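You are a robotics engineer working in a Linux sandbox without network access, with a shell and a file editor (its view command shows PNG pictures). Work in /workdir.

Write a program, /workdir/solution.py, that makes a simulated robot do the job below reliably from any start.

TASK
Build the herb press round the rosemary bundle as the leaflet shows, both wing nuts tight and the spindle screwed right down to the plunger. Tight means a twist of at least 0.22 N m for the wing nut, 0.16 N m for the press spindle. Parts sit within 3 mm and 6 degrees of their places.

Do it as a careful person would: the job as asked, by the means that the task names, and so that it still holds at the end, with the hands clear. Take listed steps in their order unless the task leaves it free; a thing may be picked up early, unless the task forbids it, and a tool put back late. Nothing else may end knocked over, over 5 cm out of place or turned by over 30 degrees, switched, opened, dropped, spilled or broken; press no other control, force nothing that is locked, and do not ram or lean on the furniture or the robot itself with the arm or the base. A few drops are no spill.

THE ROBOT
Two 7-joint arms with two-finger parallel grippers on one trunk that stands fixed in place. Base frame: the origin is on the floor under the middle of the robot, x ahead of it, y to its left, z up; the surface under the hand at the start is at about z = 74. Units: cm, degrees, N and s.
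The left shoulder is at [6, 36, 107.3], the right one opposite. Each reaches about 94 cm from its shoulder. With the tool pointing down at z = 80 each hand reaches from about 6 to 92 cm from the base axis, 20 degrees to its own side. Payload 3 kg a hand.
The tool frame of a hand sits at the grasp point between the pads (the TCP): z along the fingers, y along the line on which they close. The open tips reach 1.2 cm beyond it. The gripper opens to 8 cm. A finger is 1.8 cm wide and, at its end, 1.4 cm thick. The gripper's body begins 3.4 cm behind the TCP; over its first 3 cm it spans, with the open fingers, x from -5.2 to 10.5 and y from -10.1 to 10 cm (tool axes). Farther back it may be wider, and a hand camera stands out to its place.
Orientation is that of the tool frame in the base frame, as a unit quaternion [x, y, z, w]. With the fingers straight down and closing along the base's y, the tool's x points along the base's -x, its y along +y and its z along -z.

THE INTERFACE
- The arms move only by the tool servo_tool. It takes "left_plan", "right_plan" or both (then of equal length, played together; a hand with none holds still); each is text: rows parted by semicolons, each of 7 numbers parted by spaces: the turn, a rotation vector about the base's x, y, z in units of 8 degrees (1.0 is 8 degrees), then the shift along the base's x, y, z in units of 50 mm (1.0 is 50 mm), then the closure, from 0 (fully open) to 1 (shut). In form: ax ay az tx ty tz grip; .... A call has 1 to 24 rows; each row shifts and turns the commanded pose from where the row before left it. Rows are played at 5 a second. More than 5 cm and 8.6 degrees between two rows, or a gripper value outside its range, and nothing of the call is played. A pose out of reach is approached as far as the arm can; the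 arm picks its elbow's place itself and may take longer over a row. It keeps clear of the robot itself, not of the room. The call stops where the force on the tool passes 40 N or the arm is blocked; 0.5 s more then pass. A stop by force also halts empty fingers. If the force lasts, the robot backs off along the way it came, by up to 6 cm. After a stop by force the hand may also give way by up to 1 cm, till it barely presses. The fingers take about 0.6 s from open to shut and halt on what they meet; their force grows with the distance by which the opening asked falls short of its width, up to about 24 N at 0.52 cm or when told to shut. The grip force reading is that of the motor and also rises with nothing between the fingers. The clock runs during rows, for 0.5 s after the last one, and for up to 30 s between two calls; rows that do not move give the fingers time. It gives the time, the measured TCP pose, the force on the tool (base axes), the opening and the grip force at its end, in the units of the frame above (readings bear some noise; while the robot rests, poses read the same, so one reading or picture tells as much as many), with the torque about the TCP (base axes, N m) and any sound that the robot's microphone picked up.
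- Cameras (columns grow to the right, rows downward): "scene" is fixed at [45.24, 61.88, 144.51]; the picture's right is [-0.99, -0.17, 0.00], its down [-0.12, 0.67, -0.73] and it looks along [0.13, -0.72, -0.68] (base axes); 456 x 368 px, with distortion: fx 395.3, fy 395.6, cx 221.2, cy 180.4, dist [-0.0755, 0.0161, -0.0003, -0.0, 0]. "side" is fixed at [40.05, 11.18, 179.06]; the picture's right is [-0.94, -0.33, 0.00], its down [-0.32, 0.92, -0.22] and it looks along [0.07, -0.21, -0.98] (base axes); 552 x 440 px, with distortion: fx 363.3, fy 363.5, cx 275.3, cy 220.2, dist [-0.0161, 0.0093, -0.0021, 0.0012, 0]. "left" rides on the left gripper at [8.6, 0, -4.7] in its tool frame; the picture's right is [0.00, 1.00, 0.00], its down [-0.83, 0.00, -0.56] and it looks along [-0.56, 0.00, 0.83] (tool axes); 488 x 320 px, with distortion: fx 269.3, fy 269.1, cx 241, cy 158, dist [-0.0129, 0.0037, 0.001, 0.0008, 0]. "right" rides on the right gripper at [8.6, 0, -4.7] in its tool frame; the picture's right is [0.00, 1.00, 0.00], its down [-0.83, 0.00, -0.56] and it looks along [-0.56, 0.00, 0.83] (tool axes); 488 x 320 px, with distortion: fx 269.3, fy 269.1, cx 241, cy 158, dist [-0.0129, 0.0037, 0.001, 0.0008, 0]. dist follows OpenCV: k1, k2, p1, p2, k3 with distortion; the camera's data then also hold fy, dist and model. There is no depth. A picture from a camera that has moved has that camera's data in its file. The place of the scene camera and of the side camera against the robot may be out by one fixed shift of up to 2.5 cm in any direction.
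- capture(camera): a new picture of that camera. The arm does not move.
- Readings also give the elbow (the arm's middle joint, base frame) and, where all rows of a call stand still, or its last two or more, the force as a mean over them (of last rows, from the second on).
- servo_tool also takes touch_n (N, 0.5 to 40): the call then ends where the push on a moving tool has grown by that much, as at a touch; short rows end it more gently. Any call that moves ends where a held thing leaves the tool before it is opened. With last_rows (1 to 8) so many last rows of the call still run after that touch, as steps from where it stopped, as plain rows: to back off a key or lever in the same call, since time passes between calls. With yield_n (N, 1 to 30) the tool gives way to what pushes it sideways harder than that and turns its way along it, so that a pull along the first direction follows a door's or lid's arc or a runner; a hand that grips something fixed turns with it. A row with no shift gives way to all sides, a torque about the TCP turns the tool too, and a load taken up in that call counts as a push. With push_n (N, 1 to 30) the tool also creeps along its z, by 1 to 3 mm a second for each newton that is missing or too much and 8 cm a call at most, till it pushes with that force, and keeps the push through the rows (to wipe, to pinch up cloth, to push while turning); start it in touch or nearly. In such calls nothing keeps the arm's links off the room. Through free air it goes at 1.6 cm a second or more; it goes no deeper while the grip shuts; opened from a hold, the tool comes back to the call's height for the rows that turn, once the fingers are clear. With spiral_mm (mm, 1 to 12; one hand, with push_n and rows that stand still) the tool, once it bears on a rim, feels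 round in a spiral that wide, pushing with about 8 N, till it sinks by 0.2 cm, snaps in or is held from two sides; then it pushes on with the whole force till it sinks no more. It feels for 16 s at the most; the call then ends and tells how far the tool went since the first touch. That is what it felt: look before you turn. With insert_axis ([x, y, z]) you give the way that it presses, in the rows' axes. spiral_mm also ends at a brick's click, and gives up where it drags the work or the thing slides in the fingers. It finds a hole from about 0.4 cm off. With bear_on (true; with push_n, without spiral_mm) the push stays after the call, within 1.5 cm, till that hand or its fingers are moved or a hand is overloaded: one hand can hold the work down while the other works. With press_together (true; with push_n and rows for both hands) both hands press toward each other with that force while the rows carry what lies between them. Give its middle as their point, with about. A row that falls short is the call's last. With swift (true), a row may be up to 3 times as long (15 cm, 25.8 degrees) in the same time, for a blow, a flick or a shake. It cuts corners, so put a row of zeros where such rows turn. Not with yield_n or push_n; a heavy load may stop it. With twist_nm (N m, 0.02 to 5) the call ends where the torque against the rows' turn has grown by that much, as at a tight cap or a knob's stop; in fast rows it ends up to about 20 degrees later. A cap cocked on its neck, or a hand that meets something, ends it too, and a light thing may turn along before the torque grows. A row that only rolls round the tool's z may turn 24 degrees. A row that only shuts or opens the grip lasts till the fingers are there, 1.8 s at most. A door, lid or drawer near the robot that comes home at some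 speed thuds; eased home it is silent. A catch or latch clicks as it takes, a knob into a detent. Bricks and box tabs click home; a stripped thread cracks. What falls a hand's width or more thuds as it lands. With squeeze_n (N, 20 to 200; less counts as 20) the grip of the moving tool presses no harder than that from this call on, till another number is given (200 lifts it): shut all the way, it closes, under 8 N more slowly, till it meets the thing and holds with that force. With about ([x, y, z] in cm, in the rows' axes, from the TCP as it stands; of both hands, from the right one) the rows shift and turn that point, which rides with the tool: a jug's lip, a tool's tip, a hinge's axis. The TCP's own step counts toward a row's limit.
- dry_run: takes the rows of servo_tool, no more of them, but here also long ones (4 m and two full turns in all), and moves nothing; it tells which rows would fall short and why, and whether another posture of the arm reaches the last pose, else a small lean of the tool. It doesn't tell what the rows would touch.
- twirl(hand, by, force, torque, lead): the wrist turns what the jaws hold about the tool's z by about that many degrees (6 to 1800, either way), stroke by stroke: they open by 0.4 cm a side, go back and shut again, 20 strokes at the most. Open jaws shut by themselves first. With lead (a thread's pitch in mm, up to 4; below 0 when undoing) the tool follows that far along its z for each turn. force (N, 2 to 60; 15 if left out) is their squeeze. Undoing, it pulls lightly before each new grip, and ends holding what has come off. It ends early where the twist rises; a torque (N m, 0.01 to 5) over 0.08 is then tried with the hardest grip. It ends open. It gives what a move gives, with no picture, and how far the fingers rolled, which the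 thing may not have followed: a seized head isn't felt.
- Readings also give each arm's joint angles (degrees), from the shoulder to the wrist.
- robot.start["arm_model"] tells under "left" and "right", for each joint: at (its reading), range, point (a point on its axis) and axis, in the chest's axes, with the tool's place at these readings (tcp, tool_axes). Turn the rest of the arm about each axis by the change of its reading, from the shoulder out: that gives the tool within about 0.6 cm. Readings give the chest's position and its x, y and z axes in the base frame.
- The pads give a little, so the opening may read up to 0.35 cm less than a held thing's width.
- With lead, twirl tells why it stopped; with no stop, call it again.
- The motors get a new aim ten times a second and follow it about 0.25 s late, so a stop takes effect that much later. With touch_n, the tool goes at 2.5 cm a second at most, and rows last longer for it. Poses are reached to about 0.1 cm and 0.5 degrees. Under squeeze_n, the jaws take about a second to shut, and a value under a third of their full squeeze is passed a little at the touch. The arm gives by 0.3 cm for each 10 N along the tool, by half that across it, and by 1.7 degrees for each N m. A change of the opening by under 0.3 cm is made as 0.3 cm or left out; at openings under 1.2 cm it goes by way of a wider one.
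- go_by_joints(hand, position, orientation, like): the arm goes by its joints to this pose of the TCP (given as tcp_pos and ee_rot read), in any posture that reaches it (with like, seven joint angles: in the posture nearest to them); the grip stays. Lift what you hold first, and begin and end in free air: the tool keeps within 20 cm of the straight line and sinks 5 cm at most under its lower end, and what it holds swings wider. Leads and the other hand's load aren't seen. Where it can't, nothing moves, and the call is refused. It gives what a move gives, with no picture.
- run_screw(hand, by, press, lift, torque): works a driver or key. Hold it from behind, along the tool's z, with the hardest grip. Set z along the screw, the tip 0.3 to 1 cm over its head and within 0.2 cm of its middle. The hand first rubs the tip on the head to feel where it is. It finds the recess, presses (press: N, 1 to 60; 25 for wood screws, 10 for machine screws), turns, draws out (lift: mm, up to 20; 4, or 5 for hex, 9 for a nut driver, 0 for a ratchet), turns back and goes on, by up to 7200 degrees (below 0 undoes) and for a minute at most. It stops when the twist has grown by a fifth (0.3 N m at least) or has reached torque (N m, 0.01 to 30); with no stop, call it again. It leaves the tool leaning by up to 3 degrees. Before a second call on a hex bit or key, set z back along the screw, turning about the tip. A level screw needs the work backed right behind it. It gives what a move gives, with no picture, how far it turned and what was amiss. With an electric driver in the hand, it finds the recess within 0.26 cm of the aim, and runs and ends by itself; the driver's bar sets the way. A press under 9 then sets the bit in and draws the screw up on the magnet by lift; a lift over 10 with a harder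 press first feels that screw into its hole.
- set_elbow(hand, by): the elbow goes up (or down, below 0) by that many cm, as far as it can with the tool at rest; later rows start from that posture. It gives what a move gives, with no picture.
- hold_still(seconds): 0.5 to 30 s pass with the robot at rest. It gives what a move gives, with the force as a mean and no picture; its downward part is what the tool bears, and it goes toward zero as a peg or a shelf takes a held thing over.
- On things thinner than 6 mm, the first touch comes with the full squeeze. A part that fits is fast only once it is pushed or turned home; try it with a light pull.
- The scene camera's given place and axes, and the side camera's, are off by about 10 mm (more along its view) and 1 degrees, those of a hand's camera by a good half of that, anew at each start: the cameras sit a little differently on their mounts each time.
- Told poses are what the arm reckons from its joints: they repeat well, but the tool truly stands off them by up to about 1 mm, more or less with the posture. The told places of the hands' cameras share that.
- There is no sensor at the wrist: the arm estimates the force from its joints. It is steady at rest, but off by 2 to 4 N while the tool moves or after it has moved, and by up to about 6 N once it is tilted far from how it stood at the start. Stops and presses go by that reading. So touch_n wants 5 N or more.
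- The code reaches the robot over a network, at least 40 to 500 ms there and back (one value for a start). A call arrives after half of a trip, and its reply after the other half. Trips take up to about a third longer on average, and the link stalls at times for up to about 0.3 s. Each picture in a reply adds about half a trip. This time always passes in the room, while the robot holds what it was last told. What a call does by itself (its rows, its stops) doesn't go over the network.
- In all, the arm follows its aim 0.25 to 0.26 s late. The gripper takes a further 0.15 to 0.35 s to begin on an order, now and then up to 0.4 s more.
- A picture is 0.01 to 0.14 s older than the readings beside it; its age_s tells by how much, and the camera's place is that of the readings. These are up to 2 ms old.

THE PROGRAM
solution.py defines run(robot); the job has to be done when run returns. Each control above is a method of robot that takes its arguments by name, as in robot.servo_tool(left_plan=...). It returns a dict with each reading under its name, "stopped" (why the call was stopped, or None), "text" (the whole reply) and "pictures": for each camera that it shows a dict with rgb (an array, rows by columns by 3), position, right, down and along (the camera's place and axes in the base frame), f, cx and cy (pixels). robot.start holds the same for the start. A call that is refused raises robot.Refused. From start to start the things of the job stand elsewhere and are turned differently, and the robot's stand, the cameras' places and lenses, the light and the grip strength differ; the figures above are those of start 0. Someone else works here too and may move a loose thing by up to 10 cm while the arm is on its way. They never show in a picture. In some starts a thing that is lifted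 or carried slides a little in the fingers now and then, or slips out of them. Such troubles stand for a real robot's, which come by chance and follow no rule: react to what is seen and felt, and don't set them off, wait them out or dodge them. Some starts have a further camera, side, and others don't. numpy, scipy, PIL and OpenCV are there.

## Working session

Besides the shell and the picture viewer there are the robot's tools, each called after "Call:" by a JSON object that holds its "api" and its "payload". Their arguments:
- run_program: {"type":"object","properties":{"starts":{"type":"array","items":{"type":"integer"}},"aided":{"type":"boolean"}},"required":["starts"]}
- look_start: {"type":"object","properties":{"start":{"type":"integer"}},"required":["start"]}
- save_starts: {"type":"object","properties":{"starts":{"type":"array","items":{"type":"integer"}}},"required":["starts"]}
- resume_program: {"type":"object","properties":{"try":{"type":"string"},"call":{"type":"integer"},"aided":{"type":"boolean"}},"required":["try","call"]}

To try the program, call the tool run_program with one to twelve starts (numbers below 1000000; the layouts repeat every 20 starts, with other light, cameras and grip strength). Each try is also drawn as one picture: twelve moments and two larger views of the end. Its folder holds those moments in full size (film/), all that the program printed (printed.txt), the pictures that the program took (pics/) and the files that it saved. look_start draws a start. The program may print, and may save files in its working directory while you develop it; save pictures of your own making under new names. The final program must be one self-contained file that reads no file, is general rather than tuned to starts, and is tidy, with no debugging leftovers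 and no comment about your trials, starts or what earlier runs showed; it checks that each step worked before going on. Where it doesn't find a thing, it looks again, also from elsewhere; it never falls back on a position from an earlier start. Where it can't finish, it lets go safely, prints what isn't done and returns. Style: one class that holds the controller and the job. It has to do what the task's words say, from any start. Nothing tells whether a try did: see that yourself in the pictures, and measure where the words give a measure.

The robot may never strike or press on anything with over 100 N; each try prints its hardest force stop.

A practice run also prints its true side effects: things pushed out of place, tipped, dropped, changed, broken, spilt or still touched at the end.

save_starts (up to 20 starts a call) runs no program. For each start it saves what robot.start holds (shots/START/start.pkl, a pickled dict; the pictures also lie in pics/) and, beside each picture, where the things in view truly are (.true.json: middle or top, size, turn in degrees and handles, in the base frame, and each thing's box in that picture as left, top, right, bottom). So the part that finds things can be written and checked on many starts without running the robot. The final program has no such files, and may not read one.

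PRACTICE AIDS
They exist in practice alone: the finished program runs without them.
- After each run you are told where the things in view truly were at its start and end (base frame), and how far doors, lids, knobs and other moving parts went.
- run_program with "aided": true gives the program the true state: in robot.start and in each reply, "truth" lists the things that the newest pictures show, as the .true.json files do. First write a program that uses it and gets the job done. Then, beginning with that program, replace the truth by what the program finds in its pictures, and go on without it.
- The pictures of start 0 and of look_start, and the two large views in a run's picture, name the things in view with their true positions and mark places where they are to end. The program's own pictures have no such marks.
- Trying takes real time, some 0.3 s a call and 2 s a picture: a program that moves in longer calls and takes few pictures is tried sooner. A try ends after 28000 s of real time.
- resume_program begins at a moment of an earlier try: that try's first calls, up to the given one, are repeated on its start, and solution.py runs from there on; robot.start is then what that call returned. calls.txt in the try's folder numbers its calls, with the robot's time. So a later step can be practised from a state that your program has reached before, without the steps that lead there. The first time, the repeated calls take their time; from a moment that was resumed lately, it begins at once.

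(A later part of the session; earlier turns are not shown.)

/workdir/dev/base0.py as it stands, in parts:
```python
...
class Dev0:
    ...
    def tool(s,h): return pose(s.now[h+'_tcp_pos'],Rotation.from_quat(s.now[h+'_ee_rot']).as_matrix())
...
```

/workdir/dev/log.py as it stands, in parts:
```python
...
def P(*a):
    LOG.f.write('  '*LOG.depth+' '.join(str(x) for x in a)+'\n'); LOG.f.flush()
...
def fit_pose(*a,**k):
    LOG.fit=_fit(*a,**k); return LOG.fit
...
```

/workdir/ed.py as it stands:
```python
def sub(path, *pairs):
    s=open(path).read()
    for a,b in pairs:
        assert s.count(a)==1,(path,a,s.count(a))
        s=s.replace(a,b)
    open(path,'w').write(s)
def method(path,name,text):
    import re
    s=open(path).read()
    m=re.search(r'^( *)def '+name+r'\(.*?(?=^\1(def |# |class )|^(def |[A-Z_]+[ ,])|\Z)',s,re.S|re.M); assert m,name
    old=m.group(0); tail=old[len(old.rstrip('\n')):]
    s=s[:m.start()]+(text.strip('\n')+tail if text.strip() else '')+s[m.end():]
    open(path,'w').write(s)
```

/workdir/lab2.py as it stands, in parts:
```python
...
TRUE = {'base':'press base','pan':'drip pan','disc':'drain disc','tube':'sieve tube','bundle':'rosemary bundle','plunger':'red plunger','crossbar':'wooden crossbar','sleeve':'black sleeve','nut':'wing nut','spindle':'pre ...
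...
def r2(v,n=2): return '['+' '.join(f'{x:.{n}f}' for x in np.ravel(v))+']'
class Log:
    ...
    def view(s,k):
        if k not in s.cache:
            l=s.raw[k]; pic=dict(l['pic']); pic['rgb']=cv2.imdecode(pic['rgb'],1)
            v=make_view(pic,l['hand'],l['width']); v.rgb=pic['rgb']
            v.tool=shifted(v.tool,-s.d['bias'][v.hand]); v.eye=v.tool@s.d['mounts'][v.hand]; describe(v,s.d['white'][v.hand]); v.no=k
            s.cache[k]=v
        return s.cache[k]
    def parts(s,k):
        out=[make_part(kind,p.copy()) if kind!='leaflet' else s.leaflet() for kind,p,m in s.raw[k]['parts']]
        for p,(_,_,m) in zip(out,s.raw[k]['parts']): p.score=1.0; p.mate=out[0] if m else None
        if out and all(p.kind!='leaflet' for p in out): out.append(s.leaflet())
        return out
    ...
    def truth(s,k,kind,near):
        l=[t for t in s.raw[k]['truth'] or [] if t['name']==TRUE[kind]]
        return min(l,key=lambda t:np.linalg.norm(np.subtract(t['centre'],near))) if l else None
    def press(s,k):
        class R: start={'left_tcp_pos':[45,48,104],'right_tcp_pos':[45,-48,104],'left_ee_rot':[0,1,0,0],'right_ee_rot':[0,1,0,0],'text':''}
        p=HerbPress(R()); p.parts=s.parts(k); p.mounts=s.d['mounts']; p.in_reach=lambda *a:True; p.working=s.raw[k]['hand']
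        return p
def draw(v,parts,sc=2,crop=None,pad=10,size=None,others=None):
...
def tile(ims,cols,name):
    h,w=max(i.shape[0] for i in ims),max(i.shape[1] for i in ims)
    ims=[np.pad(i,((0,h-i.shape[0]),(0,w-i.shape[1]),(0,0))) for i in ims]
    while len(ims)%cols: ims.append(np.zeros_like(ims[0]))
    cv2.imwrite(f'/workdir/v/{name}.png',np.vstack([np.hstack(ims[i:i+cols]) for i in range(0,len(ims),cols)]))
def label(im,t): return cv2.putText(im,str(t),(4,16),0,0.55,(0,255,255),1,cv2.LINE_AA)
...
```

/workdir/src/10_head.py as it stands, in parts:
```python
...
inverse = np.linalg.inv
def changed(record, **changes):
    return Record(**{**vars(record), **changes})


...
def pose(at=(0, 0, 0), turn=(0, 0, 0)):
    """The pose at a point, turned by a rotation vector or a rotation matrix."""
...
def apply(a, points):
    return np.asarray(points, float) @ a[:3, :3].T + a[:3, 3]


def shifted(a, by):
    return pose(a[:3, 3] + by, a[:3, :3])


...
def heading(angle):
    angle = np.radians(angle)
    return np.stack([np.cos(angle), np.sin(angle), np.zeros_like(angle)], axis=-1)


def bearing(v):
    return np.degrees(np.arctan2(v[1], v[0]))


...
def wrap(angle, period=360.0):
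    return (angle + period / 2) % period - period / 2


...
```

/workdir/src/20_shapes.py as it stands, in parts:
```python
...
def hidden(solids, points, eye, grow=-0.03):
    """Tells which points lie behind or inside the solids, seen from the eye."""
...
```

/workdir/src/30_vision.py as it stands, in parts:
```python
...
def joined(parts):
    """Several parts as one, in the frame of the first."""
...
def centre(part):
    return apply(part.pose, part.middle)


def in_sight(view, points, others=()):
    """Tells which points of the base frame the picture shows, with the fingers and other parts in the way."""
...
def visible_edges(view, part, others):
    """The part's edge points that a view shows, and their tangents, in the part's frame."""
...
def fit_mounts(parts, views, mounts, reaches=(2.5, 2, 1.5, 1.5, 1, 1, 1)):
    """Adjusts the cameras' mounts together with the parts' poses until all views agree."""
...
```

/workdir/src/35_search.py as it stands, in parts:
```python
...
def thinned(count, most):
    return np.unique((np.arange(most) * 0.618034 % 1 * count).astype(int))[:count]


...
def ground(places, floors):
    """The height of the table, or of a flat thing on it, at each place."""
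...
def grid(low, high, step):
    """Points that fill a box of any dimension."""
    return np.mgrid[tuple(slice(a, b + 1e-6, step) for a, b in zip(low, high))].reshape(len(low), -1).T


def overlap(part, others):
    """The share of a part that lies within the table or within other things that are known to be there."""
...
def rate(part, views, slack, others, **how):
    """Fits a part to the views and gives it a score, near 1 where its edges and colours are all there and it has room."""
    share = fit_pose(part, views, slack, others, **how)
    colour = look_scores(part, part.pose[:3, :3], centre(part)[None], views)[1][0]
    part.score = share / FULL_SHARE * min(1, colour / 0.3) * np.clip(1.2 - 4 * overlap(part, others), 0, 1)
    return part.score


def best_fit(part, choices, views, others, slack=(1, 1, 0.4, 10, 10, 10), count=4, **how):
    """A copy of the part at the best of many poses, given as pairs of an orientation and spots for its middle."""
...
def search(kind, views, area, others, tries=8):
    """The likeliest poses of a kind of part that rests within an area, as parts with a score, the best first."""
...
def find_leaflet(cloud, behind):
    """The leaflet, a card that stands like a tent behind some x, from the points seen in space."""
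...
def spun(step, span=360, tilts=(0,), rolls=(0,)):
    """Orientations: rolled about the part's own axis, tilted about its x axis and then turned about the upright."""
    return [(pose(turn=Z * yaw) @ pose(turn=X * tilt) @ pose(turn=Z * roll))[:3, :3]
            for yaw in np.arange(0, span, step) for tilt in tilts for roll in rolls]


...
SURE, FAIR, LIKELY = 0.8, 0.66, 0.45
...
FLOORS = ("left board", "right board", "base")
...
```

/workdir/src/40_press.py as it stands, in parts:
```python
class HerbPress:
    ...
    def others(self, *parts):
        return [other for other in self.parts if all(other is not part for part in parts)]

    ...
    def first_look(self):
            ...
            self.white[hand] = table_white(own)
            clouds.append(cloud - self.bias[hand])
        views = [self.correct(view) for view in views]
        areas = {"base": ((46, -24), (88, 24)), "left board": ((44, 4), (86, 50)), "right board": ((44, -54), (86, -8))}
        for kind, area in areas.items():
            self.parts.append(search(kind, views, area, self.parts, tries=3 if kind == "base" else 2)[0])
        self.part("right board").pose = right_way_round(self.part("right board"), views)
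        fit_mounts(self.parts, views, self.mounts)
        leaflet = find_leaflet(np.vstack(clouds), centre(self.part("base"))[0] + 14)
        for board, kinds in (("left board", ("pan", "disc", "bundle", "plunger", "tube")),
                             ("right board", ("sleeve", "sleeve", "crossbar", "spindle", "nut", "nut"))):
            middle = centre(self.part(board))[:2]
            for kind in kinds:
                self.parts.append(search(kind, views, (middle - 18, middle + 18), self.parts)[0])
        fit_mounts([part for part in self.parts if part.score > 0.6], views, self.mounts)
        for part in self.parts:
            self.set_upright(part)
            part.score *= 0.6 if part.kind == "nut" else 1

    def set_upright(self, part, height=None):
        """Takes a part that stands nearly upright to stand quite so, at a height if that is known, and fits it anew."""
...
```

```bash
cd /workdir && cat t44.py; echo ------; cat t45.py; echo -----; cat t39.py; echo ----; cat t15.py; echo ----; cat an.py; cat lq.sh
```

```text
# rank of the true nut / tube among the rough peaks of a wide search, for variants of the likeness maps
from lab2 import *
import lab2
from multiprocessing import Pool
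def variants(view,white):
    shades=tints(view.image,white); out={}
    lk={n:view.likeness[n]/255. for n in view.likeness}
    out['old']=lk['glinting']
    small=np.uint8(np.clip(view.image[::2,::2],0,255))
    for k in (21,31):
        back=cv2.resize(cv2.medianBlur(small,k),view.image.shape[1::-1]).astype(np.float32)
        d=shades-tints(back,white)
        fg=np.sqrt(((d/np.float32((0.09,0.14,0.22)))**2).sum(axis=2))
        fg=np.clip(fg-0.25,0,1)
        out[f'fg{k}']=fg*(0.3+0.7*lk['steel'])
        if k==21:
            out['fgs']=fg*(0.1+0.9*lk['steel'])
            out['mix']=np.sqrt(out['fg21']*out['old'])
            out['avg']=(out['fgs']+out['old'])/2
    return out
def one(d):
    L=Log(os.path.basename(d))
    if len(L.raw)<17 or not L.raw[16]['parts']: return []
    views=[L.view(k) for k in range(16)]; parts=L.parts(16)
    T={}
    for k in range(16):
        for t in L.raw[k]['truth'] or []:
            if t['name']=='wing nut': T[tuple(np.round(t['centre'],0))]=np.array(t['centre'])
    T=list(T.values()); others=[p for p in parts if p.kind!='nut']
    floors=[p for p in others if p.kind in FLOORS]; blanked=[without(v,others) for v in views]
    V=[variants(v,L.d['white'][v.hand]) for v in views]; part=make_part('nut',np.eye(4)); st=STANCES['nut']
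    places=grid((44,-58),(90,20),0.8); res={}
    for name in V[0]:
        for b,x in zip(blanked,V): b.likeness={**b.likeness,'glinting':np.uint8(255*x[name]+0.5)}
        rough=np.zeros(len(places))
        for turn in st.rough:
            e,c=look_scores(part,turn,resting(part,turn,places,floors),blanked)
            rough=np.maximum(rough,(np.maximum(e,0)+st.lenience)*c)
        true=[rough[np.linalg.norm(places-t[:2],axis=1)<1.5].max() for t in T]
        for t in T: rough[np.linalg.norm(places-t[:2],axis=1)<3.5]=0
        peaks=[]
        for _ in range(30):
            i=rough.argmax(); peaks.append(rough[i]); rough[np.linalg.norm(places-places[i],axis=1)<2.5]=0
        res[name]=(sum(np.array(peaks)>min(true)),min(true)/peaks[0])
    print(d[5:],' '.join(f'{n}:{r}/{q:.2f}' for n,(r,q) in res.items()),flush=True)
    return [res]
if __name__=='__main__':
    ds=[d for d in sorted(glob.glob('runs/0[12][189]_*')) if os.path.exists(d+'/log.pkl')]
    with Pool(2) as P: R=sum(P.map(one,ds,1),[])
    for n in R[0]: print(n,np.round(np.percentile([r[n][1] for r in R],[0,10,50]),2))
------
from t44 import *
from t42 import crops
rows=[]
for run in ('021_start219','021_start203','019_start5002','019_start119','021_start205'):
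    L=Log(run); views=[L.view(k) for k in range(16)]; parts=L.parts(16)
    others=[p for p in parts if p.kind!='nut']
    floors=[p for p in others if p.kind in FLOORS]; blanked=[without(v,others) for v in views]
    part=make_part('nut',np.eye(4)); st=STANCES['nut']; places=grid((44,-58),(90,20),0.8)
    for b,v in zip(blanked,views): b.likeness={**b.likeness,'glinting':np.uint8(255*variants(v,L.d['white'][v.hand])['mix']+0.5)}
    rough=np.zeros(len(places))
    for turn in st.rough:
        e,c=look_scores(part,turn,resting(part,turn,places,floors),blanked)
        rough=np.maximum(rough,(np.maximum(e,0)+st.lenience)*c)
    for _ in range(9):
        i=rough.argmax(); pt=[*places[i],75.3]; val=rough[i]; rough[np.linalg.norm(places-places[i],axis=1)<2.5]=0
        ks=[k for k in range(16) if in_sight(views[k],np.array([pt]))[0] and sample(blanked[k].free,project(views[k],np.array([[pt]]))[0])[0,0]>0.5]
        k=max(ks,key=lambda k:sample(blanked[k].likeness['glinting'],project(views[k],np.array([[pt]]))[0])[0,0]) if ks else None
        im=crops(L,[k],pt,6,160)[0] if ks else np.zeros((160,160,3),np.uint8)
        rows.append(cv2.putText(im,f'{pt[0]:.0f},{pt[1]:.0f} n{len(ks)} {val:.2f}',(2,154),0,0.5,(0,0,255),1,cv2.LINE_AA))
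tile(rows,9,'a')
-----
from lab2 import *
import json
NAME={v:k for k,v in TRUE.items()}
def truth_press(s):
    T={}
    for f in glob.glob(f'shots/{s}/pics/000_*.true.json'):
        t=json.load(open(f)); t=t if isinstance(t,list) else t['things']
        for x in t: T[(x['name'],tuple(x.get('centre',())))]=x
    class R: start={'left_tcp_pos':[45,48,104],'right_tcp_pos':[45,-48,104],'left_ee_rot':[0,1,0,0],'right_ee_rot':[0,1,0,0],'text':''}
    p=HerbPress(R()); p.in_reach=lambda *a:True; p.working='right'
    for x in T.values():
        kind=NAME.get(x['name'])
        if x['name']=='parts board': kind='left board' if x['centre'][1]>0 else 'right board'
        if not kind: continue
        R_=pose(turn=Z*x['yaw'])@pose(turn=X*x['tilt'])
        part=make_part(kind,np.eye(4)); part.pose=pose(np.array(x['centre'])-R_[:3,:3]@part.middle,R_[:3,:3]); part.score=1
        p.parts.append(part)
    p.parts.sort(key=lambda q:FLOORS[::-1].index(q.kind) if q.kind in FLOORS else 9)
    return p
if __name__=='__main__':
  for s in range(20):
    p=truth_press(s); b=p.part('base'); t0=time.time(); sh=p.wanted_shift()
    spots=[("left", b.pose[:3, 3])] + [("right", apply(b.pose, X * x)) for x in (-ROD_SPREAD, ROD_SPREAD)]
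    d=[np.linalg.norm((spot+sh-SHOULDER[h])[:2]) for h,spot in spots]
    front=min(apply(board.pose, board.cloud)[:, 0].min() for board in p.parts if 'board' in board.kind)
    print(s,len(p.parts),r2(b.pose[:2,3],1),'yaw %.0f'%bearing(b.pose[:,0]),'shift',r2(sh[:2],0),'dist',r2(d,1),'over front %.1f'%(front-(apply(b.pose,b.solids[0].points)[:,0].min()+sh[0])),'%.1fs'%(time.time()-t0))
----
from lab2 import *
def tl(h,T):
    l,y=swing_twist(T); return f'{h[0]} {r2(T[:3,3],1)} lean {np.linalg.norm(l):.0f} roll {wrist_roll(h,T)[0]:.0f} str {stretch(h,T):.0f}'
def show(p,part,target):
    t0=time.time(); pk=p.pickups(part); t1=time.time(); st=p.stopovers(part); t2=time.time()
    for i,g in enumerate([target,*st,None]):
        w=p.plan(part,pk,g)
        if w: break
    print(part.kind,r2(centre(part),1),'tilt %.0f'%angle_between(part.pose[:3,2],Z),'axis %.0f'%bearing(part.pose[:,2]),len(pk),'goal',i,len(st),w and (tl(w.hand,w.tool),w.grip.lean,round(w.cost,1),w.grip.rough),g and r2(g.offset[:3,3],1),g and list(g.yaws)[:30] if i>1 else '','%.1f %.1f %.1f s'%(t1-t0,t2-t1,time.time()-t2))
    return w
if __name__=='__main__':
  for run in sys.argv[1:]:
   for d in sorted(glob.glob('runs/'+run)):
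    if not os.path.exists(d+"/log.pkl"): continue
    L=Log(os.path.basename(d)); print(d)
    ks=[k for k,l in enumerate(L.raw) if any(kind=='crossbar' and m for kind,_,m in l['parts'])]
    k=ks[3] if len(ks)>3 else len(L.raw)-1
    p=L.press(k); p.working='right'
    T=dict(zip(ORDER,p.places()))
    for part in p.parts:
        if part.kind in('nut','spindle','crossbar') and not part.mate: show(p,part,T[part.kind])
----
import sys,re,glob
for pat in sys.argv[1:]:
  for d in sorted(glob.glob('runs/'+pat)):
    out=[]; cur=''; L=open(d+'/out.txt').read().split('\n'); prev=''
    for l in L:
        s=l.strip(); e=None
        if s.startswith('> install'): cur=s.split()[2]; out.append('\n  '+cur+' t'+re.search(r't=(\d+)',s).group(1)+' n'+re.search(r' n=(\d+)',s).group(1)+':'); continue
        if s.startswith('> bring'): out.append('\n  base:')
        if 'leant' in s: e='LEANT'+re.search(r'\. (\d+)',s).group(1)+'('+re.search(r'the (\w+ \w+) leant',s).group(1)+' '+re.search(r'(\d+) N',s[s.index('leant'):]).group(1)+')'
        elif 'blocked' in s: e='BLOCK'+s.split()[1]
        elif 'passed its limit' in s: e='FORCE'+s.split()[1]
        elif 'left the tool' in s: e='SLIP'+s.split()[1]
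        elif 'heard' in s: e='heard:'+s.split('heard:')[1].split()[0]+s.split()[1]
        elif 'elbow' in s[:14]: e='el'
        elif 'out of reach' in s: e='short'+s.split()[1]
        elif s.startswith('< grasp = False'): e='g-'
        elif s.startswith('< grasp = True'): e='g'
        elif s.startswith('< put = False'): e='p-'
        elif s.startswith('> put'): e='>'+(s.split()[3] if s.split()[3] not in('left','right') else 'block' if '4.3]' in s or '3.0]' in s else 'board')
        elif s.startswith('< insert = False'): e='i-'
        elif s.startswith('> find'): e='F'+('' if s.split()[2]==cur else '('+s.split()[2]+')')
        elif s.startswith('> survey'): e='WIDE'
        elif s.startswith('> set_down'): e='sd'
        elif s.startswith('- confirm') and '= False' in s: e='c-'
        elif s.startswith('- measure_load') and '= False' in s: e='m-'
        elif s.startswith('< screw_down'): e='screw'+('+' if '= True' in s else '-')
        elif s.startswith(('RuntimeError','end')) or re.match(r'\w+Error',s): e='\n  '+s[:90]
        if e: out.append(e)
    txt=' '.join(out[1:])
    txt=re.sub(r'\n  (\w+) t\d+ n\d+: g >\w+ (?=\n)','',txt); txt=re.sub(r'\n  base: (?=\n)','',txt)
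    print(d[5:],txt)
#!/bin/bash
# lq.sh RUN FROM-regex N : terse log
python lg.py "$1" "$2" 100000 | grep -vE '^ *- (stroke|follow|lower)|twist_nm.*q=\[[-0-9 ]+\] *$|> (insert|look_closer)|< look_closer|touch_n.*q=\[[-0-9 ]+\] *$|- plan list[0-9]+ = None' | sed -E 's/ r=[0-9]+//; s/stopped in row [0-9]+: //; s/; the commanded pose is now the measured one//; s/ x \[[^]]*\]//' | uniq | head -${3:-80} | cut -c1-${4:-190}
```

```bash
cd /workdir && python - <<'EOF'
from ed import *
sub('src/40_press.py',
('''        leaflet = find_leaflet(np.vstack(clouds), centre(self.part("base"))[0] + 14)
''','''        self.parts.append(find_leaflet(np.vstack(clouds), centre(self.part("base"))[0] + 14))
'''),
('''        fit_mounts([part for part in self.parts if part.score > 0.6], views, self.mounts)
        for part in self.parts:
            self.set_upright(part)
''','''        fit_mounts([part for part in self.parts if part.views and part.score > 0.6], views, self.mounts)
        for part in self.others(self.part("leaflet")):
            self.set_upright(part)
'''))
EOF
cat > t50.py <<'EOF'
# regression of the survey's search on logged surveys
from lab2 import *
from multiprocessing import Pool
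def one(d):
    L=Log(os.path.basename(d))
    if len(L.raw)<17 or not L.raw[16]['parts']: return ''
    t0=time.time()
    views=[L.view(k) for k in range(16)]; old=L.parts(16); p=L.press(16)
    p.parts=[q for q in old if q.kind in FLOORS or q.kind=='leaflet']
    T={}
    for k in range(16):
        for t in L.raw[k]['truth'] or []: T[(t['name'],tuple(np.round(t['centre'],0)))]=t
    out=[]; R=[]
    for board, kinds in (("left board", ("pan", "disc", "bundle", "plunger", "tube")),("right board", ("sleeve", "sleeve", "crossbar", "spindle", "nut", "nut"))):
        middle = centre(p.part(board))[:2]
        for kind in kinds:
            q=search(kind, views, (middle - 18, middle + 18), p.parts)[0]; p.parts.append(q)
            e=min(np.linalg.norm(centre(q)-t['centre']) for t in T.values() if t['name']==TRUE[kind])
            out.append(f'{kind[:3]} {q.score:.2f}'+(f' !{e:.1f}' if e>0.6 else '')); R.append((kind,q.score,e))
    print(d[5:],' '.join(out),'%.0fs'%(time.time()-t0),flush=True)
    return R
if __name__=='__main__':
    ds=[d for pat in sys.argv[1:] for d in sorted(glob.glob('runs/'+pat)) if os.path.exists(d+'/log.pkl')]
    with Pool(2) as P: R=P.map(one,ds,1)
EOF
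timeout 570 python t50.py '021_*' '019_*' 018_start106 018_start116
```

```text
021_start200 pan 1.06 dis 1.18 bun 0.90 plu 1.18 tub 1.08 sle 1.25 sle 1.28 cro 1.12 spi 0.87 nut 0.95 nut 0.93 23s
021_start201 pan 0.83 dis 1.12 bun 0.77 plu 1.03 tub 0.83 sle 1.26 sle 1.31 cro 1.11 spi 0.79 nut 0.96 nut 0.89 40s
021_start203 pan 0.99 dis 1.11 bun 0.84 plu 1.19 tub 0.83 sle 1.13 sle 1.26 cro 1.10 spi 0.79 nut 0.81 nut 0.69 47s
021_start205 pan 0.99 dis 1.19 bun 0.83 plu 1.12 tub 1.07 sle 1.26 sle 1.26 cro 1.04 spi 0.78 nut 0.91 nut 0.84 32s
021_start207 pan 0.96 dis 1.12 bun 0.87 plu 1.17 tub 0.91 sle 1.22 sle 1.27 cro 1.21 spi 0.87 nut 0.97 nut 0.85 24s
021_start208 pan 0.98 dis 1.12 bun 0.87 plu 1.04 tub 0.78 sle 1.21 sle 1.20 cro 1.15 spi 0.69 nut 0.89 nut 0.82 36s
021_start209 pan 1.08 dis 1.15 bun 0.89 plu 1.19 tub 0.88 sle 1.23 sle 1.27 cro 1.14 spi 0.80 nut 0.97 nut 0.93 33s
021_start210 pan 0.91 dis 1.08 bun 0.77 plu 1.19 tub 0.86 sle 1.30 sle 1.27 cro 1.19 spi 0.88 nut 0.97 nut 0.96 23s
021_start215 pan 1.01 dis 0.41 bun 0.93 plu 1.22 tub 0.53 sle 1.19 sle 1.24 cro 1.16 spi 0.83 nut 0.92 nut 0.89 26s
021_start214 pan 1.01 dis 1.05 bun 0.76 plu 1.14 tub 0.89 sle 1.26 sle 1.28 cro 1.16 spi 0.80 nut 0.94 nut 0.89 35s
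021_start218 pan 0.95 dis 1.16 bun 0.90 plu 1.17 tub 1.15 sle 1.16 sle 1.20 cro 1.05 spi 0.80 nut 0.91 nut 0.84 32s
021_start219 pan 1.04 dis 0.98 bun 0.84 plu 1.20 tub 0.94 sle 1.24 sle 1.20 cro 1.16 spi 0.79 nut 0.84 nut 0.68 43s
019_start101 pan 0.82 dis 1.14 bun 0.83 plu 1.11 tub 0.68 sle 1.26 sle 1.27 cro 1.16 spi 0.79 nut 0.96 nut 0.90 33s
019_start103 pan 0.87 dis 1.01 bun 0.65 plu 1.11 tub 0.80 sle 1.26 sle 1.21 cro 1.14 spi 0.84 nut 0.93 nut 0.79 32s
019_start107 pan 0.95 dis 1.11 bun 0.78 plu 1.12 tub 0.74 sle 1.23 sle 1.19 cro 1.11 spi 0.83 nut 0.94 nut 0.74 33s
019_start108 pan 1.02 dis 1.11 bun 0.84 plu 1.12 tub 0.77 sle 1.22 sle 1.24 cro 1.20 spi 0.71 nut 0.90 nut 0.84 33s
019_start109 pan 1.12 dis 1.16 bun 0.89 plu 1.23 tub 0.92 sle 1.21 sle 1.25 cro 1.14 spi 0.78 nut 0.97 nut 0.92 35s
019_start110 pan 0.99 dis 1.19 bun 0.78 plu 1.22 tub 1.03 sle 1.27 sle 1.24 cro 1.19 spi 0.84 nut 0.93 nut 0.87 24s
019_start112 pan 0.97 dis 1.14 bun 0.86 plu 1.13 tub 0.92 sle 1.23 sle 1.25 cro 1.14 spi 0.84 nut 0.85 nut 0.96 19s
019_start113 pan 1.08 dis 1.13 bun 0.87 plu 1.19 tub 0.82 sle 1.19 sle 1.25 cro 1.12 spi 0.82 nut 0.85 nut 0.84 21s
019_start119 pan 1.04 dis 1.04 bun 0.87 plu 1.23 tub 0.97 sle 1.30 sle 1.31 cro 1.19 spi 0.83 nut 0.96 nut 0.83 24s
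019_start117 pan 0.98 dis 1.16 bun 0.91 plu 1.21 tub 1.07 sle 1.21 sle 1.27 cro 1.15 spi 0.78 nut 0.95 nut 0.94 32s
019_start5002 pan 0.93 dis 1.12 bun 0.88 plu 1.17 tub 1.07 sle 1.24 sle 1.26 cro 1.16 spi 0.85 nut 0.95 nut 0.91 25s
019_start5011 pan 0.99 dis 1.14 bun 0.78 plu 1.03 tub 0.90 sle 1.28 sle 1.31 cro 1.14 spi 0.86 nut 0.96 nut 0.91 24s
018_start106 pan 1.01 dis 1.08 bun 0.89 plu 1.22 tub 0.82 sle 1.10 sle 1.08 cro 1.08 spi 0.79 nut 0.90 nut 0.81 34s
018_start116 pan 1.03 dis 1.12 bun 0.86 plu 1.12 tub 0.93 sle 1.28 sle 1.24 cro 1.08 spi 0.75 nut 0.84 nut 0.91 35s
```

```bash
cd /workdir && cat > t51.py <<'EOF'
from lab2 import *
L=Log('021_start215'); ps=L.parts(16)
lf=[p for p in ps if p.kind=='leaflet'][0]
print(r2(lf.pose[:3,3]),bearing(lf.pose[:,0]),lf.boxes)
for p in ps: print(p.kind,r2(centre(p)),'%.2f'%overlap(p,[q for q in ps if q is not p]))
ims=[label(draw(L.view(k),[p for p in ps if p.kind in('leaflet','disc','tube')],1),k) for k in (0,2,4,6,10,12)]
tile(ims,3,'a')
EOF
python t51.py
```

```text
[96.69 -25.93 74.00] 0.9999999999999859 [[[ 0.17  0.   -0.  ]
  [19.16 46.8  26.08]]]
base [70.45 6.92 81.45] 0.00
left board [75.83 37.43 74.40] 0.00
right board [75.62 -21.79 76.15] 0.00
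pan [61.05 42.82 76.29] 0.00
disc [77.21 44.95 75.65] 0.00
bundle [86.22 35.93 77.17] 0.00
plunger [87.44 25.05 76.41] 0.00
tube [84.48 43.77 77.59] 0.24
sleeve [83.72 -13.66 80.21] 0.00
sleeve [82.88 -20.62 80.22] 0.00
crossbar [58.74 -25.49 75.47] 0.00
spindle [75.41 -34.07 76.31] 0.00
nut [71.48 -13.86 75.54] 0.00
nut [66.62 -19.19 75.59] 0.00
leaflet [105.95 -2.36 87.04] 0.00
```

View /workdir/v/a.png

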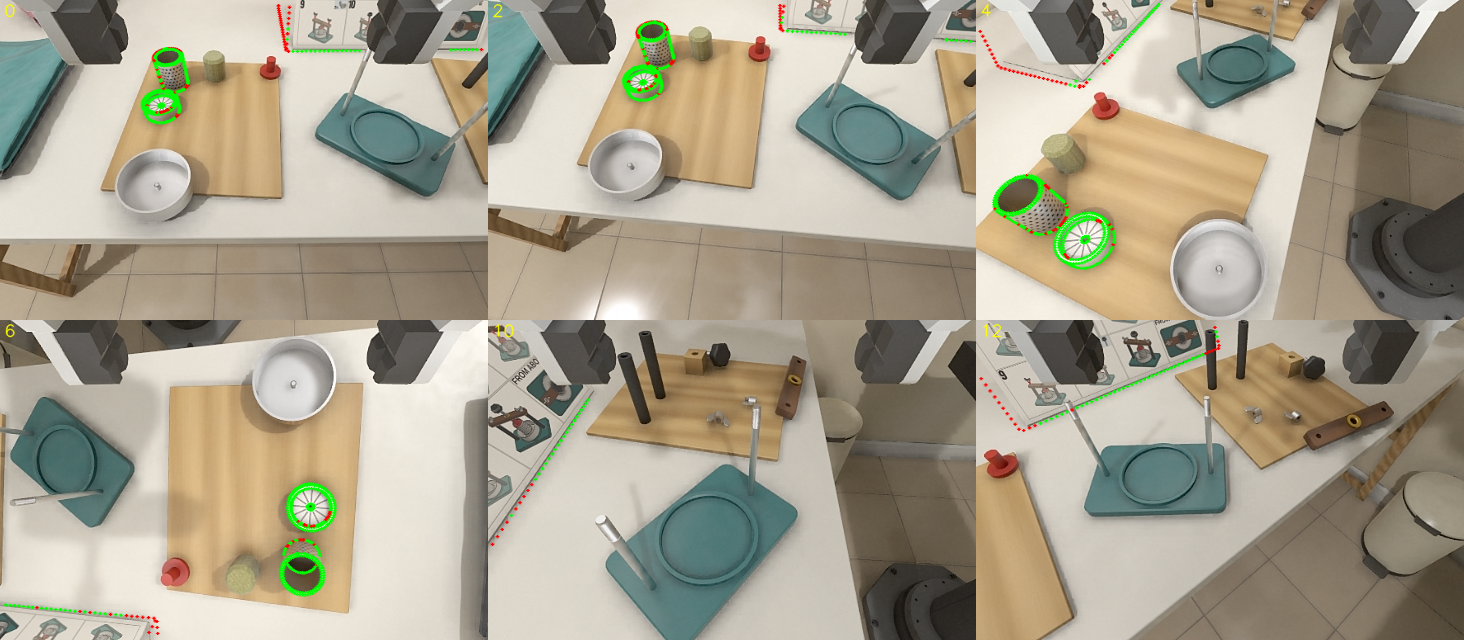

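```bash
cd /workdir && python - <<'EOF'
from ed import *
method('src/35_search.py','overlap','''
def overlap(part, others):
    """The share of a part that lies within the ground or within other things that are known to be there."""
    points = apply(part.pose, part.cloud[thinned(len(part.cloud), 150)])
    near = [other for other in others
            if other.score > LIKELY and np.linalg.norm(centre(other) - centre(part)) < other.radius + part.radius]
    inside = points[:, 2] < ground(points, [other for other in near if other.kind in FLOORS]) - 0.4
    for other in near:
        own = apply(inverse(other.pose), points)
        inside |= hidden(other.solids[other.kind in FLOORS:], own, own + 0.01 * Z, grow=-0.2)
    return inside.mean()
''')
EOF
cat > t52.py <<'EOF'
# single-view scores of loose parts, where they are and where they are not
from lab2 import *
from multiprocessing import Pool
def one(d):
    L=Log(os.path.basename(d)); R=[]
    for k in range(16,len(L.raw)):
        l=L.raw[k]
        if not l['truth']: continue
        ps=L.parts(k); v=L.view(k); L.cache={}
        held=[p for p in ps if l['held'] and p.kind==l['held'][0] and not p.mate]
        if held:
            h=min(held,key=lambda p:np.linalg.norm(centre(p)-apply(v.tool@l['held'][1],p.middle))) if len(held)==1 else None
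            if h is None:
                h=max(held,key=lambda p:centre(p)[2])
            h.pose=v.tool@l['held'][1]
        else: h=None
        for p in ps:
            if p.mate or p is h or p.kind in FLOORS or p.kind=='leaflet': continue
            others=[q for q in ps if q is not p]
            dist=np.linalg.norm(centre(p)-v.eye[:3,3])
            share=in_sight(v,apply(p.pose,p.cloud[thinned(len(p.cloud),60)]),others).mean()
            if share<0.6 or dist>45: continue
            t=L.truth(k,p.kind,centre(p))
            if t is None: continue
            e=np.linalg.norm(centre(p)-t['centre'])
            s=rate(changed(p),[v],(0.3,0.3,0.2,3,3,5),others,reaches=(3,2,1))
            # the same part 5 cm aside
            q=changed(p,pose=shifted(p.pose,5*heading(np.random.rand()*360)))
            sh2=in_sight(v,apply(q.pose,q.cloud[thinned(len(q.cloud),60)]),others).mean()
            s2=rate(q,[v],(0.3,0.3,0.2,3,3,5),others,reaches=(3,2,1)) if sh2>0.6 else np.nan
            R.append((d[5:],k,p.kind,dist,share,e,s,s2))
    return R
if __name__=='__main__':
    ds=[d for pat in sys.argv[1:] for d in sorted(glob.glob('runs/'+pat)) if os.path.exists(d+'/log.pkl')]
    with Pool(2) as P: R=sum(P.map(one,ds,1),[])
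    pickle.dump(R,open('v/t52.pkl','wb'))
    for kind in TRUE:
        for lo,hi in ((0,30),(30,45)):
            A=np.array([r[3:] for r in R if r[2]==kind and lo<r[3]<=hi]).reshape(-1,5)
            g=A[A[:,2]<0.5]
            if len(g): print(kind,lo,len(g),'true',r2(np.percentile(g[:,3],[0,1,5,50])),'false',r2(np.nanpercentile(g[:,4],[50,75,90,97])))
EOF
timeout 570 python t52.py '021_*'
```

```text
pan 0 24 true [0.80 0.80 0.81 1.09] false [0.10 0.12 0.16 0.18]
pan 30 10 true [0.73 0.74 0.78 0.91] false [0.12 0.16 0.27 0.32]
disc 0 28 true [1.07 1.07 1.08 1.16] false [0.09 0.12 0.17 0.26]
disc 30 6 true [0.94 0.94 0.96 1.06] false [0.10 0.13 0.16 0.17]
tube 0 37 true [0.75 0.75 0.81 1.00] false [0.18 0.22 0.26 0.32]
tube 30 3 true [0.62 0.62 0.64 0.80] false [0.19 0.20 0.20 0.20]
bundle 0 62 true [0.34 0.54 0.76 0.94] false [0.04 0.06 0.10 0.16]
bundle 30 21 true [0.65 0.68 0.78 0.95] false [0.04 0.06 0.11 0.17]
plunger 0 60 true [0.99 1.02 1.08 1.22] false [0.01 0.02 0.03 0.05]
plunger 30 37 true [1.02 1.05 1.11 1.22] false [0.02 0.03 0.06 0.09]
crossbar 0 27 true [0.71 0.75 0.89 1.18] false [0.05 0.06 0.17 0.23]
crossbar 30 9 true [0.71 0.73 0.83 1.17] false [0.03 0.12 0.14 0.18]
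sleeve 0 66 true [0.74 0.78 0.92 1.24] false [0.02 0.06 0.14 0.18]
sleeve 30 31 true [0.74 0.84 1.07 1.34] false [0.01 0.06 0.13 0.38]
nut 0 441 true [0.03 0.48 0.59 0.96] false [0.01 0.03 0.10 0.22]
nut 30 125 true [0.50 0.53 0.59 0.79] false [0.03 0.06 0.12 0.18]
spindle 0 251 true [0.28 0.50 0.65 0.88] false [0.03 0.05 0.11 0.22]
spindle 30 37 true [0.54 0.56 0.61 0.83] false [0.03 0.08 0.09 0.15]
```

```bash
cd /workdir && cat t47.py; cat > t53.py <<'EOF'
from lab2 import *
F=[]
for d in sorted(glob.glob('runs/021_*')):
    for l in open(d+'/out.txt'):
        m=re.search(r'- follow_press list(\d).*ERR \[(\S+) (\S+) (\S+)\].*yaw (\S+)/(\S+) fit (\S+)',l)
        if m: F.append((int(d[-3:]),int(m[1]),np.hypot(float(m[2]),float(m[3])),wrap(float(m[5])-float(m[6]),180),float(m[7])))
F=np.array(F)
for s in np.unique(F[:,0]):
    f=F[F[:,0]==s]; g=f[(f[:,2]<0.5)]
    print(s,len(f),'good fit pct',r2(np.percentile(g[:,4],[0,5,25,50,75])),'err pct',r2(np.percentile(f[:,2],[50,90,100])))
print(F[(F[:,0]==205)&(F[:,2]>0.5)][:30])
EOF
python t53.py
```

```text
# refit mounts with the survey and later views of the press
from lab2 import *
import re
for run in sys.argv[1:]:
  for d in sorted(glob.glob('runs/'+run)):
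    L=Log(os.path.basename(d)); out=open(d+'/out.txt').read()
    E={'l':[],'r':[]}; h='l'
    for l in out.split('\n'):
        m=re.match(r' *\. \d+ ([lr])\d',l)
        if m: h=m.group(1)
        m=re.search(r'follow_press list1 .*ERR \[(\S+) (\S+) .* fit (\S+)',l)
        if m: E[h].append([float(x) for x in m.groups()])
    s=d[5:]
    for h,hand in zip('lr',HANDS):
        e=np.array(E[h]); M=inverse(CAMERA)@L.d['mounts'][hand]
        if len(e): s+=f' | {h} mean {r2(e[:,:2].mean(0))} max {np.linalg.norm(e[:,:2],axis=1).max():.2f} fit {e[:,2].min():.2f} mount {r2(M[:3,3])} {r2(turn_between(np.eye(4),M),1)} bias {r2(L.d["bias"][hand],1)}'
    print(s)
200.0 38 good fit pct [0.55 0.57 0.71 0.73 0.76] err pct [0.05 0.18 0.23]
201.0 33 good fit pct [0.63 0.67 0.70 0.75 0.78] err pct [0.06 0.13 0.20]
203.0 62 good fit pct [0.36 0.51 0.63 0.66 0.74] err pct [0.10 0.15 0.19]
205.0 26 good fit pct [0.44 0.64 0.72 0.77 0.79] err pct [0.13 0.89 1.51]
207.0 17 good fit pct [0.64 0.67 0.74 0.75 0.76] err pct [0.11 0.13 0.17]
208.0 42 good fit pct [0.38 0.43 0.61 0.66 0.70] err pct [0.15 0.30 0.47]
209.0 31 good fit pct [0.64 0.65 0.67 0.70 0.76] err pct [0.13 0.30 0.32]
210.0 39 good fit pct [0.60 0.62 0.70 0.73 0.77] err pct [0.04 0.10 0.20]
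214.0 58 good fit pct [0.00 0.55 0.65 0.69 0.74] err pct [0.13 0.23 0.23]
215.0 51 good fit pct [0.49 0.50 0.64 0.76 0.78] err pct [0.06 0.14 0.21]
218.0 5 good fit pct [0.00 0.00 0.00 0.66 0.68] err pct [0.07 0.09 0.09]
219.0 48 good fit pct [0.14 0.54 0.66 0.71 0.78] err pct [0.06 0.16 0.25]
[[205.     1.     1.51 -10.     0.67]
 [205.     2.     1.51 -10.     0.48]
 [205.     3.     1.51 -10.     0.47]]
```

```bash
cd /workdir && grep -n "follow_press\|leant" runs/021_start205/out.txt | tail -8 | cut -c1-260; cat > t54.py <<'EOF'
from lab2 import *
L=Log('021_start205'); n=len(L.raw); ims=[]
for k in range(n-7,n):
    ps=L.parts(k); v=L.view(k); members=[ps[0]]+[p for p in ps if p.mate]; others=[p for p in ps if all(p is not m for m in members)]
    t=L.truth(k,'base',centre(ps[0]))
    press=joined(members); ne=len(visible_edges(v,press,others)[0])
    a=changed(press); t0=time.time(); fa=fit_pose(a,[v],(0.1,0.1,1e-3,1e-3,1e-3,0.6),others); t1=time.time()
    spots = centre(press) + grid((-10, -10, 0), (10, 10, 0), 0.5)
    choices = [(turn @ press.pose[:3, :3], spots) for turn in spun(3, 3, rolls=range(-24, 25, 3))]
    b=best_fit(press, choices, [v], others, (1, 1, 1e-3, 1e-3, 1e-3, 5)); t2=time.time()
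    f=lambda q:(r2(apply(q.pose,ps[0].middle)-t['centre']) if t else '', '%.0f/%.0f'%(bearing(q.pose[:,0]),t['yaw'] if t else 0))
    print(k,ne,'dist %.0f'%np.linalg.norm(v.eye[:3,3]-centre(press)),'local %.2f'%(fa/.7),*f(a),'grid %.2f'%b.score,*f(b),'%.1f %.1f'%(t1-t0,t2-t1))
    ims.append(label(draw(v,[a],1,others=others),k))
tile(ims,3,'a')
EOF
python t54.py
```

```text
294:    - follow_press list1 = None base [58.60 -14.19 81.45] tilt 0.0 sc 1.02 ERR [0.10 0.01 -0.05] ttilt 0 yaw 140/140 fit 0.72
367:      - follow_press list3 = None base [58.64 -14.15 81.45] tilt 0.0 sc 1.02 ERR [0.14 0.05 -0.05] ttilt 0 yaw 140/140 fit 0.72
376:      - follow_press list3 = None base [58.72 -14.06 81.45] tilt 0.0 sc 1.02 ERR [0.22 0.14 -0.05] ttilt 0 yaw 140/140 fit 0.66
394:    - follow_press list1 = None base [58.72 -14.06 81.45] tilt 0.0 sc 1.02 ERR [0.22 0.14 -0.05] ttilt 0 yaw 140/140 fit 0.79
404:    . 313 r1  p=[66.86, -44.77, 82.85] F=[-1.4, -2.8, -2.7] M=0.0 w=8.0 g=0.0 q=[12 73 -58 105 -34]  the right forearm leant on something, up to 13 N
405:    - follow_press list1 = None base [58.72 -14.06 81.45] tilt 0.0 sc 1.02 ERR [-1.08 -1.06 -0.05] ttilt 0 yaw 140/150 fit 0.67
418:      - follow_press list2 = None base [58.72 -14.06 81.45] tilt 0.0 sc 1.02 ERR [-1.08 -1.06 -0.05] ttilt 0 yaw 140/150 fit 0.48
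431:      - follow_press list3 = None base [58.72 -14.06 81.45] tilt 0.0 sc 1.02 ERR [-1.08 -1.06 -0.05] ttilt 0 yaw 140/150 fit 0.47
66 0 dist 37 local 0.00 [0.22 0.14 -0.05] 140/140 grid 0.00 [-9.78 -9.86 -0.05] 116/140 0.0 0.1
67 0 dist 33 local 0.00 [-1.08 -1.06 -0.05] 140/150 grid 0.00 [-11.08 -11.06 -0.05] 116/150 0.0 0.1
68 0 dist 40 local 0.00 [-1.08 -1.06 -0.05] 140/150 grid 0.04 [9.09 -10.41 -0.05] 119/150 0.0 1.3
69 267 dist 47 local 0.29 [-1.02 -0.89 -0.05] 140/150 grid 0.55 [0.18 0.24 -0.05] 132/150 0.0 1.3
70 0 dist 28 local 0.00 [-1.08 -1.06 -0.05] 140/150 grid 0.00 [8.79 -11.30 -0.05] 118/150 0.0 0.8
71 0 dist 39 local 0.00 [-1.08 -1.06 -0.05] 140/150 grid 0.04 [8.70 -10.42 -0.05] 121/150 0.0 1.3
72 281 dist 47 local 0.32 [-1.09 -0.88 -0.05] 140/150 grid 0.64 [0.15 0.19 -0.05] 122/150 0.0 1.3
```

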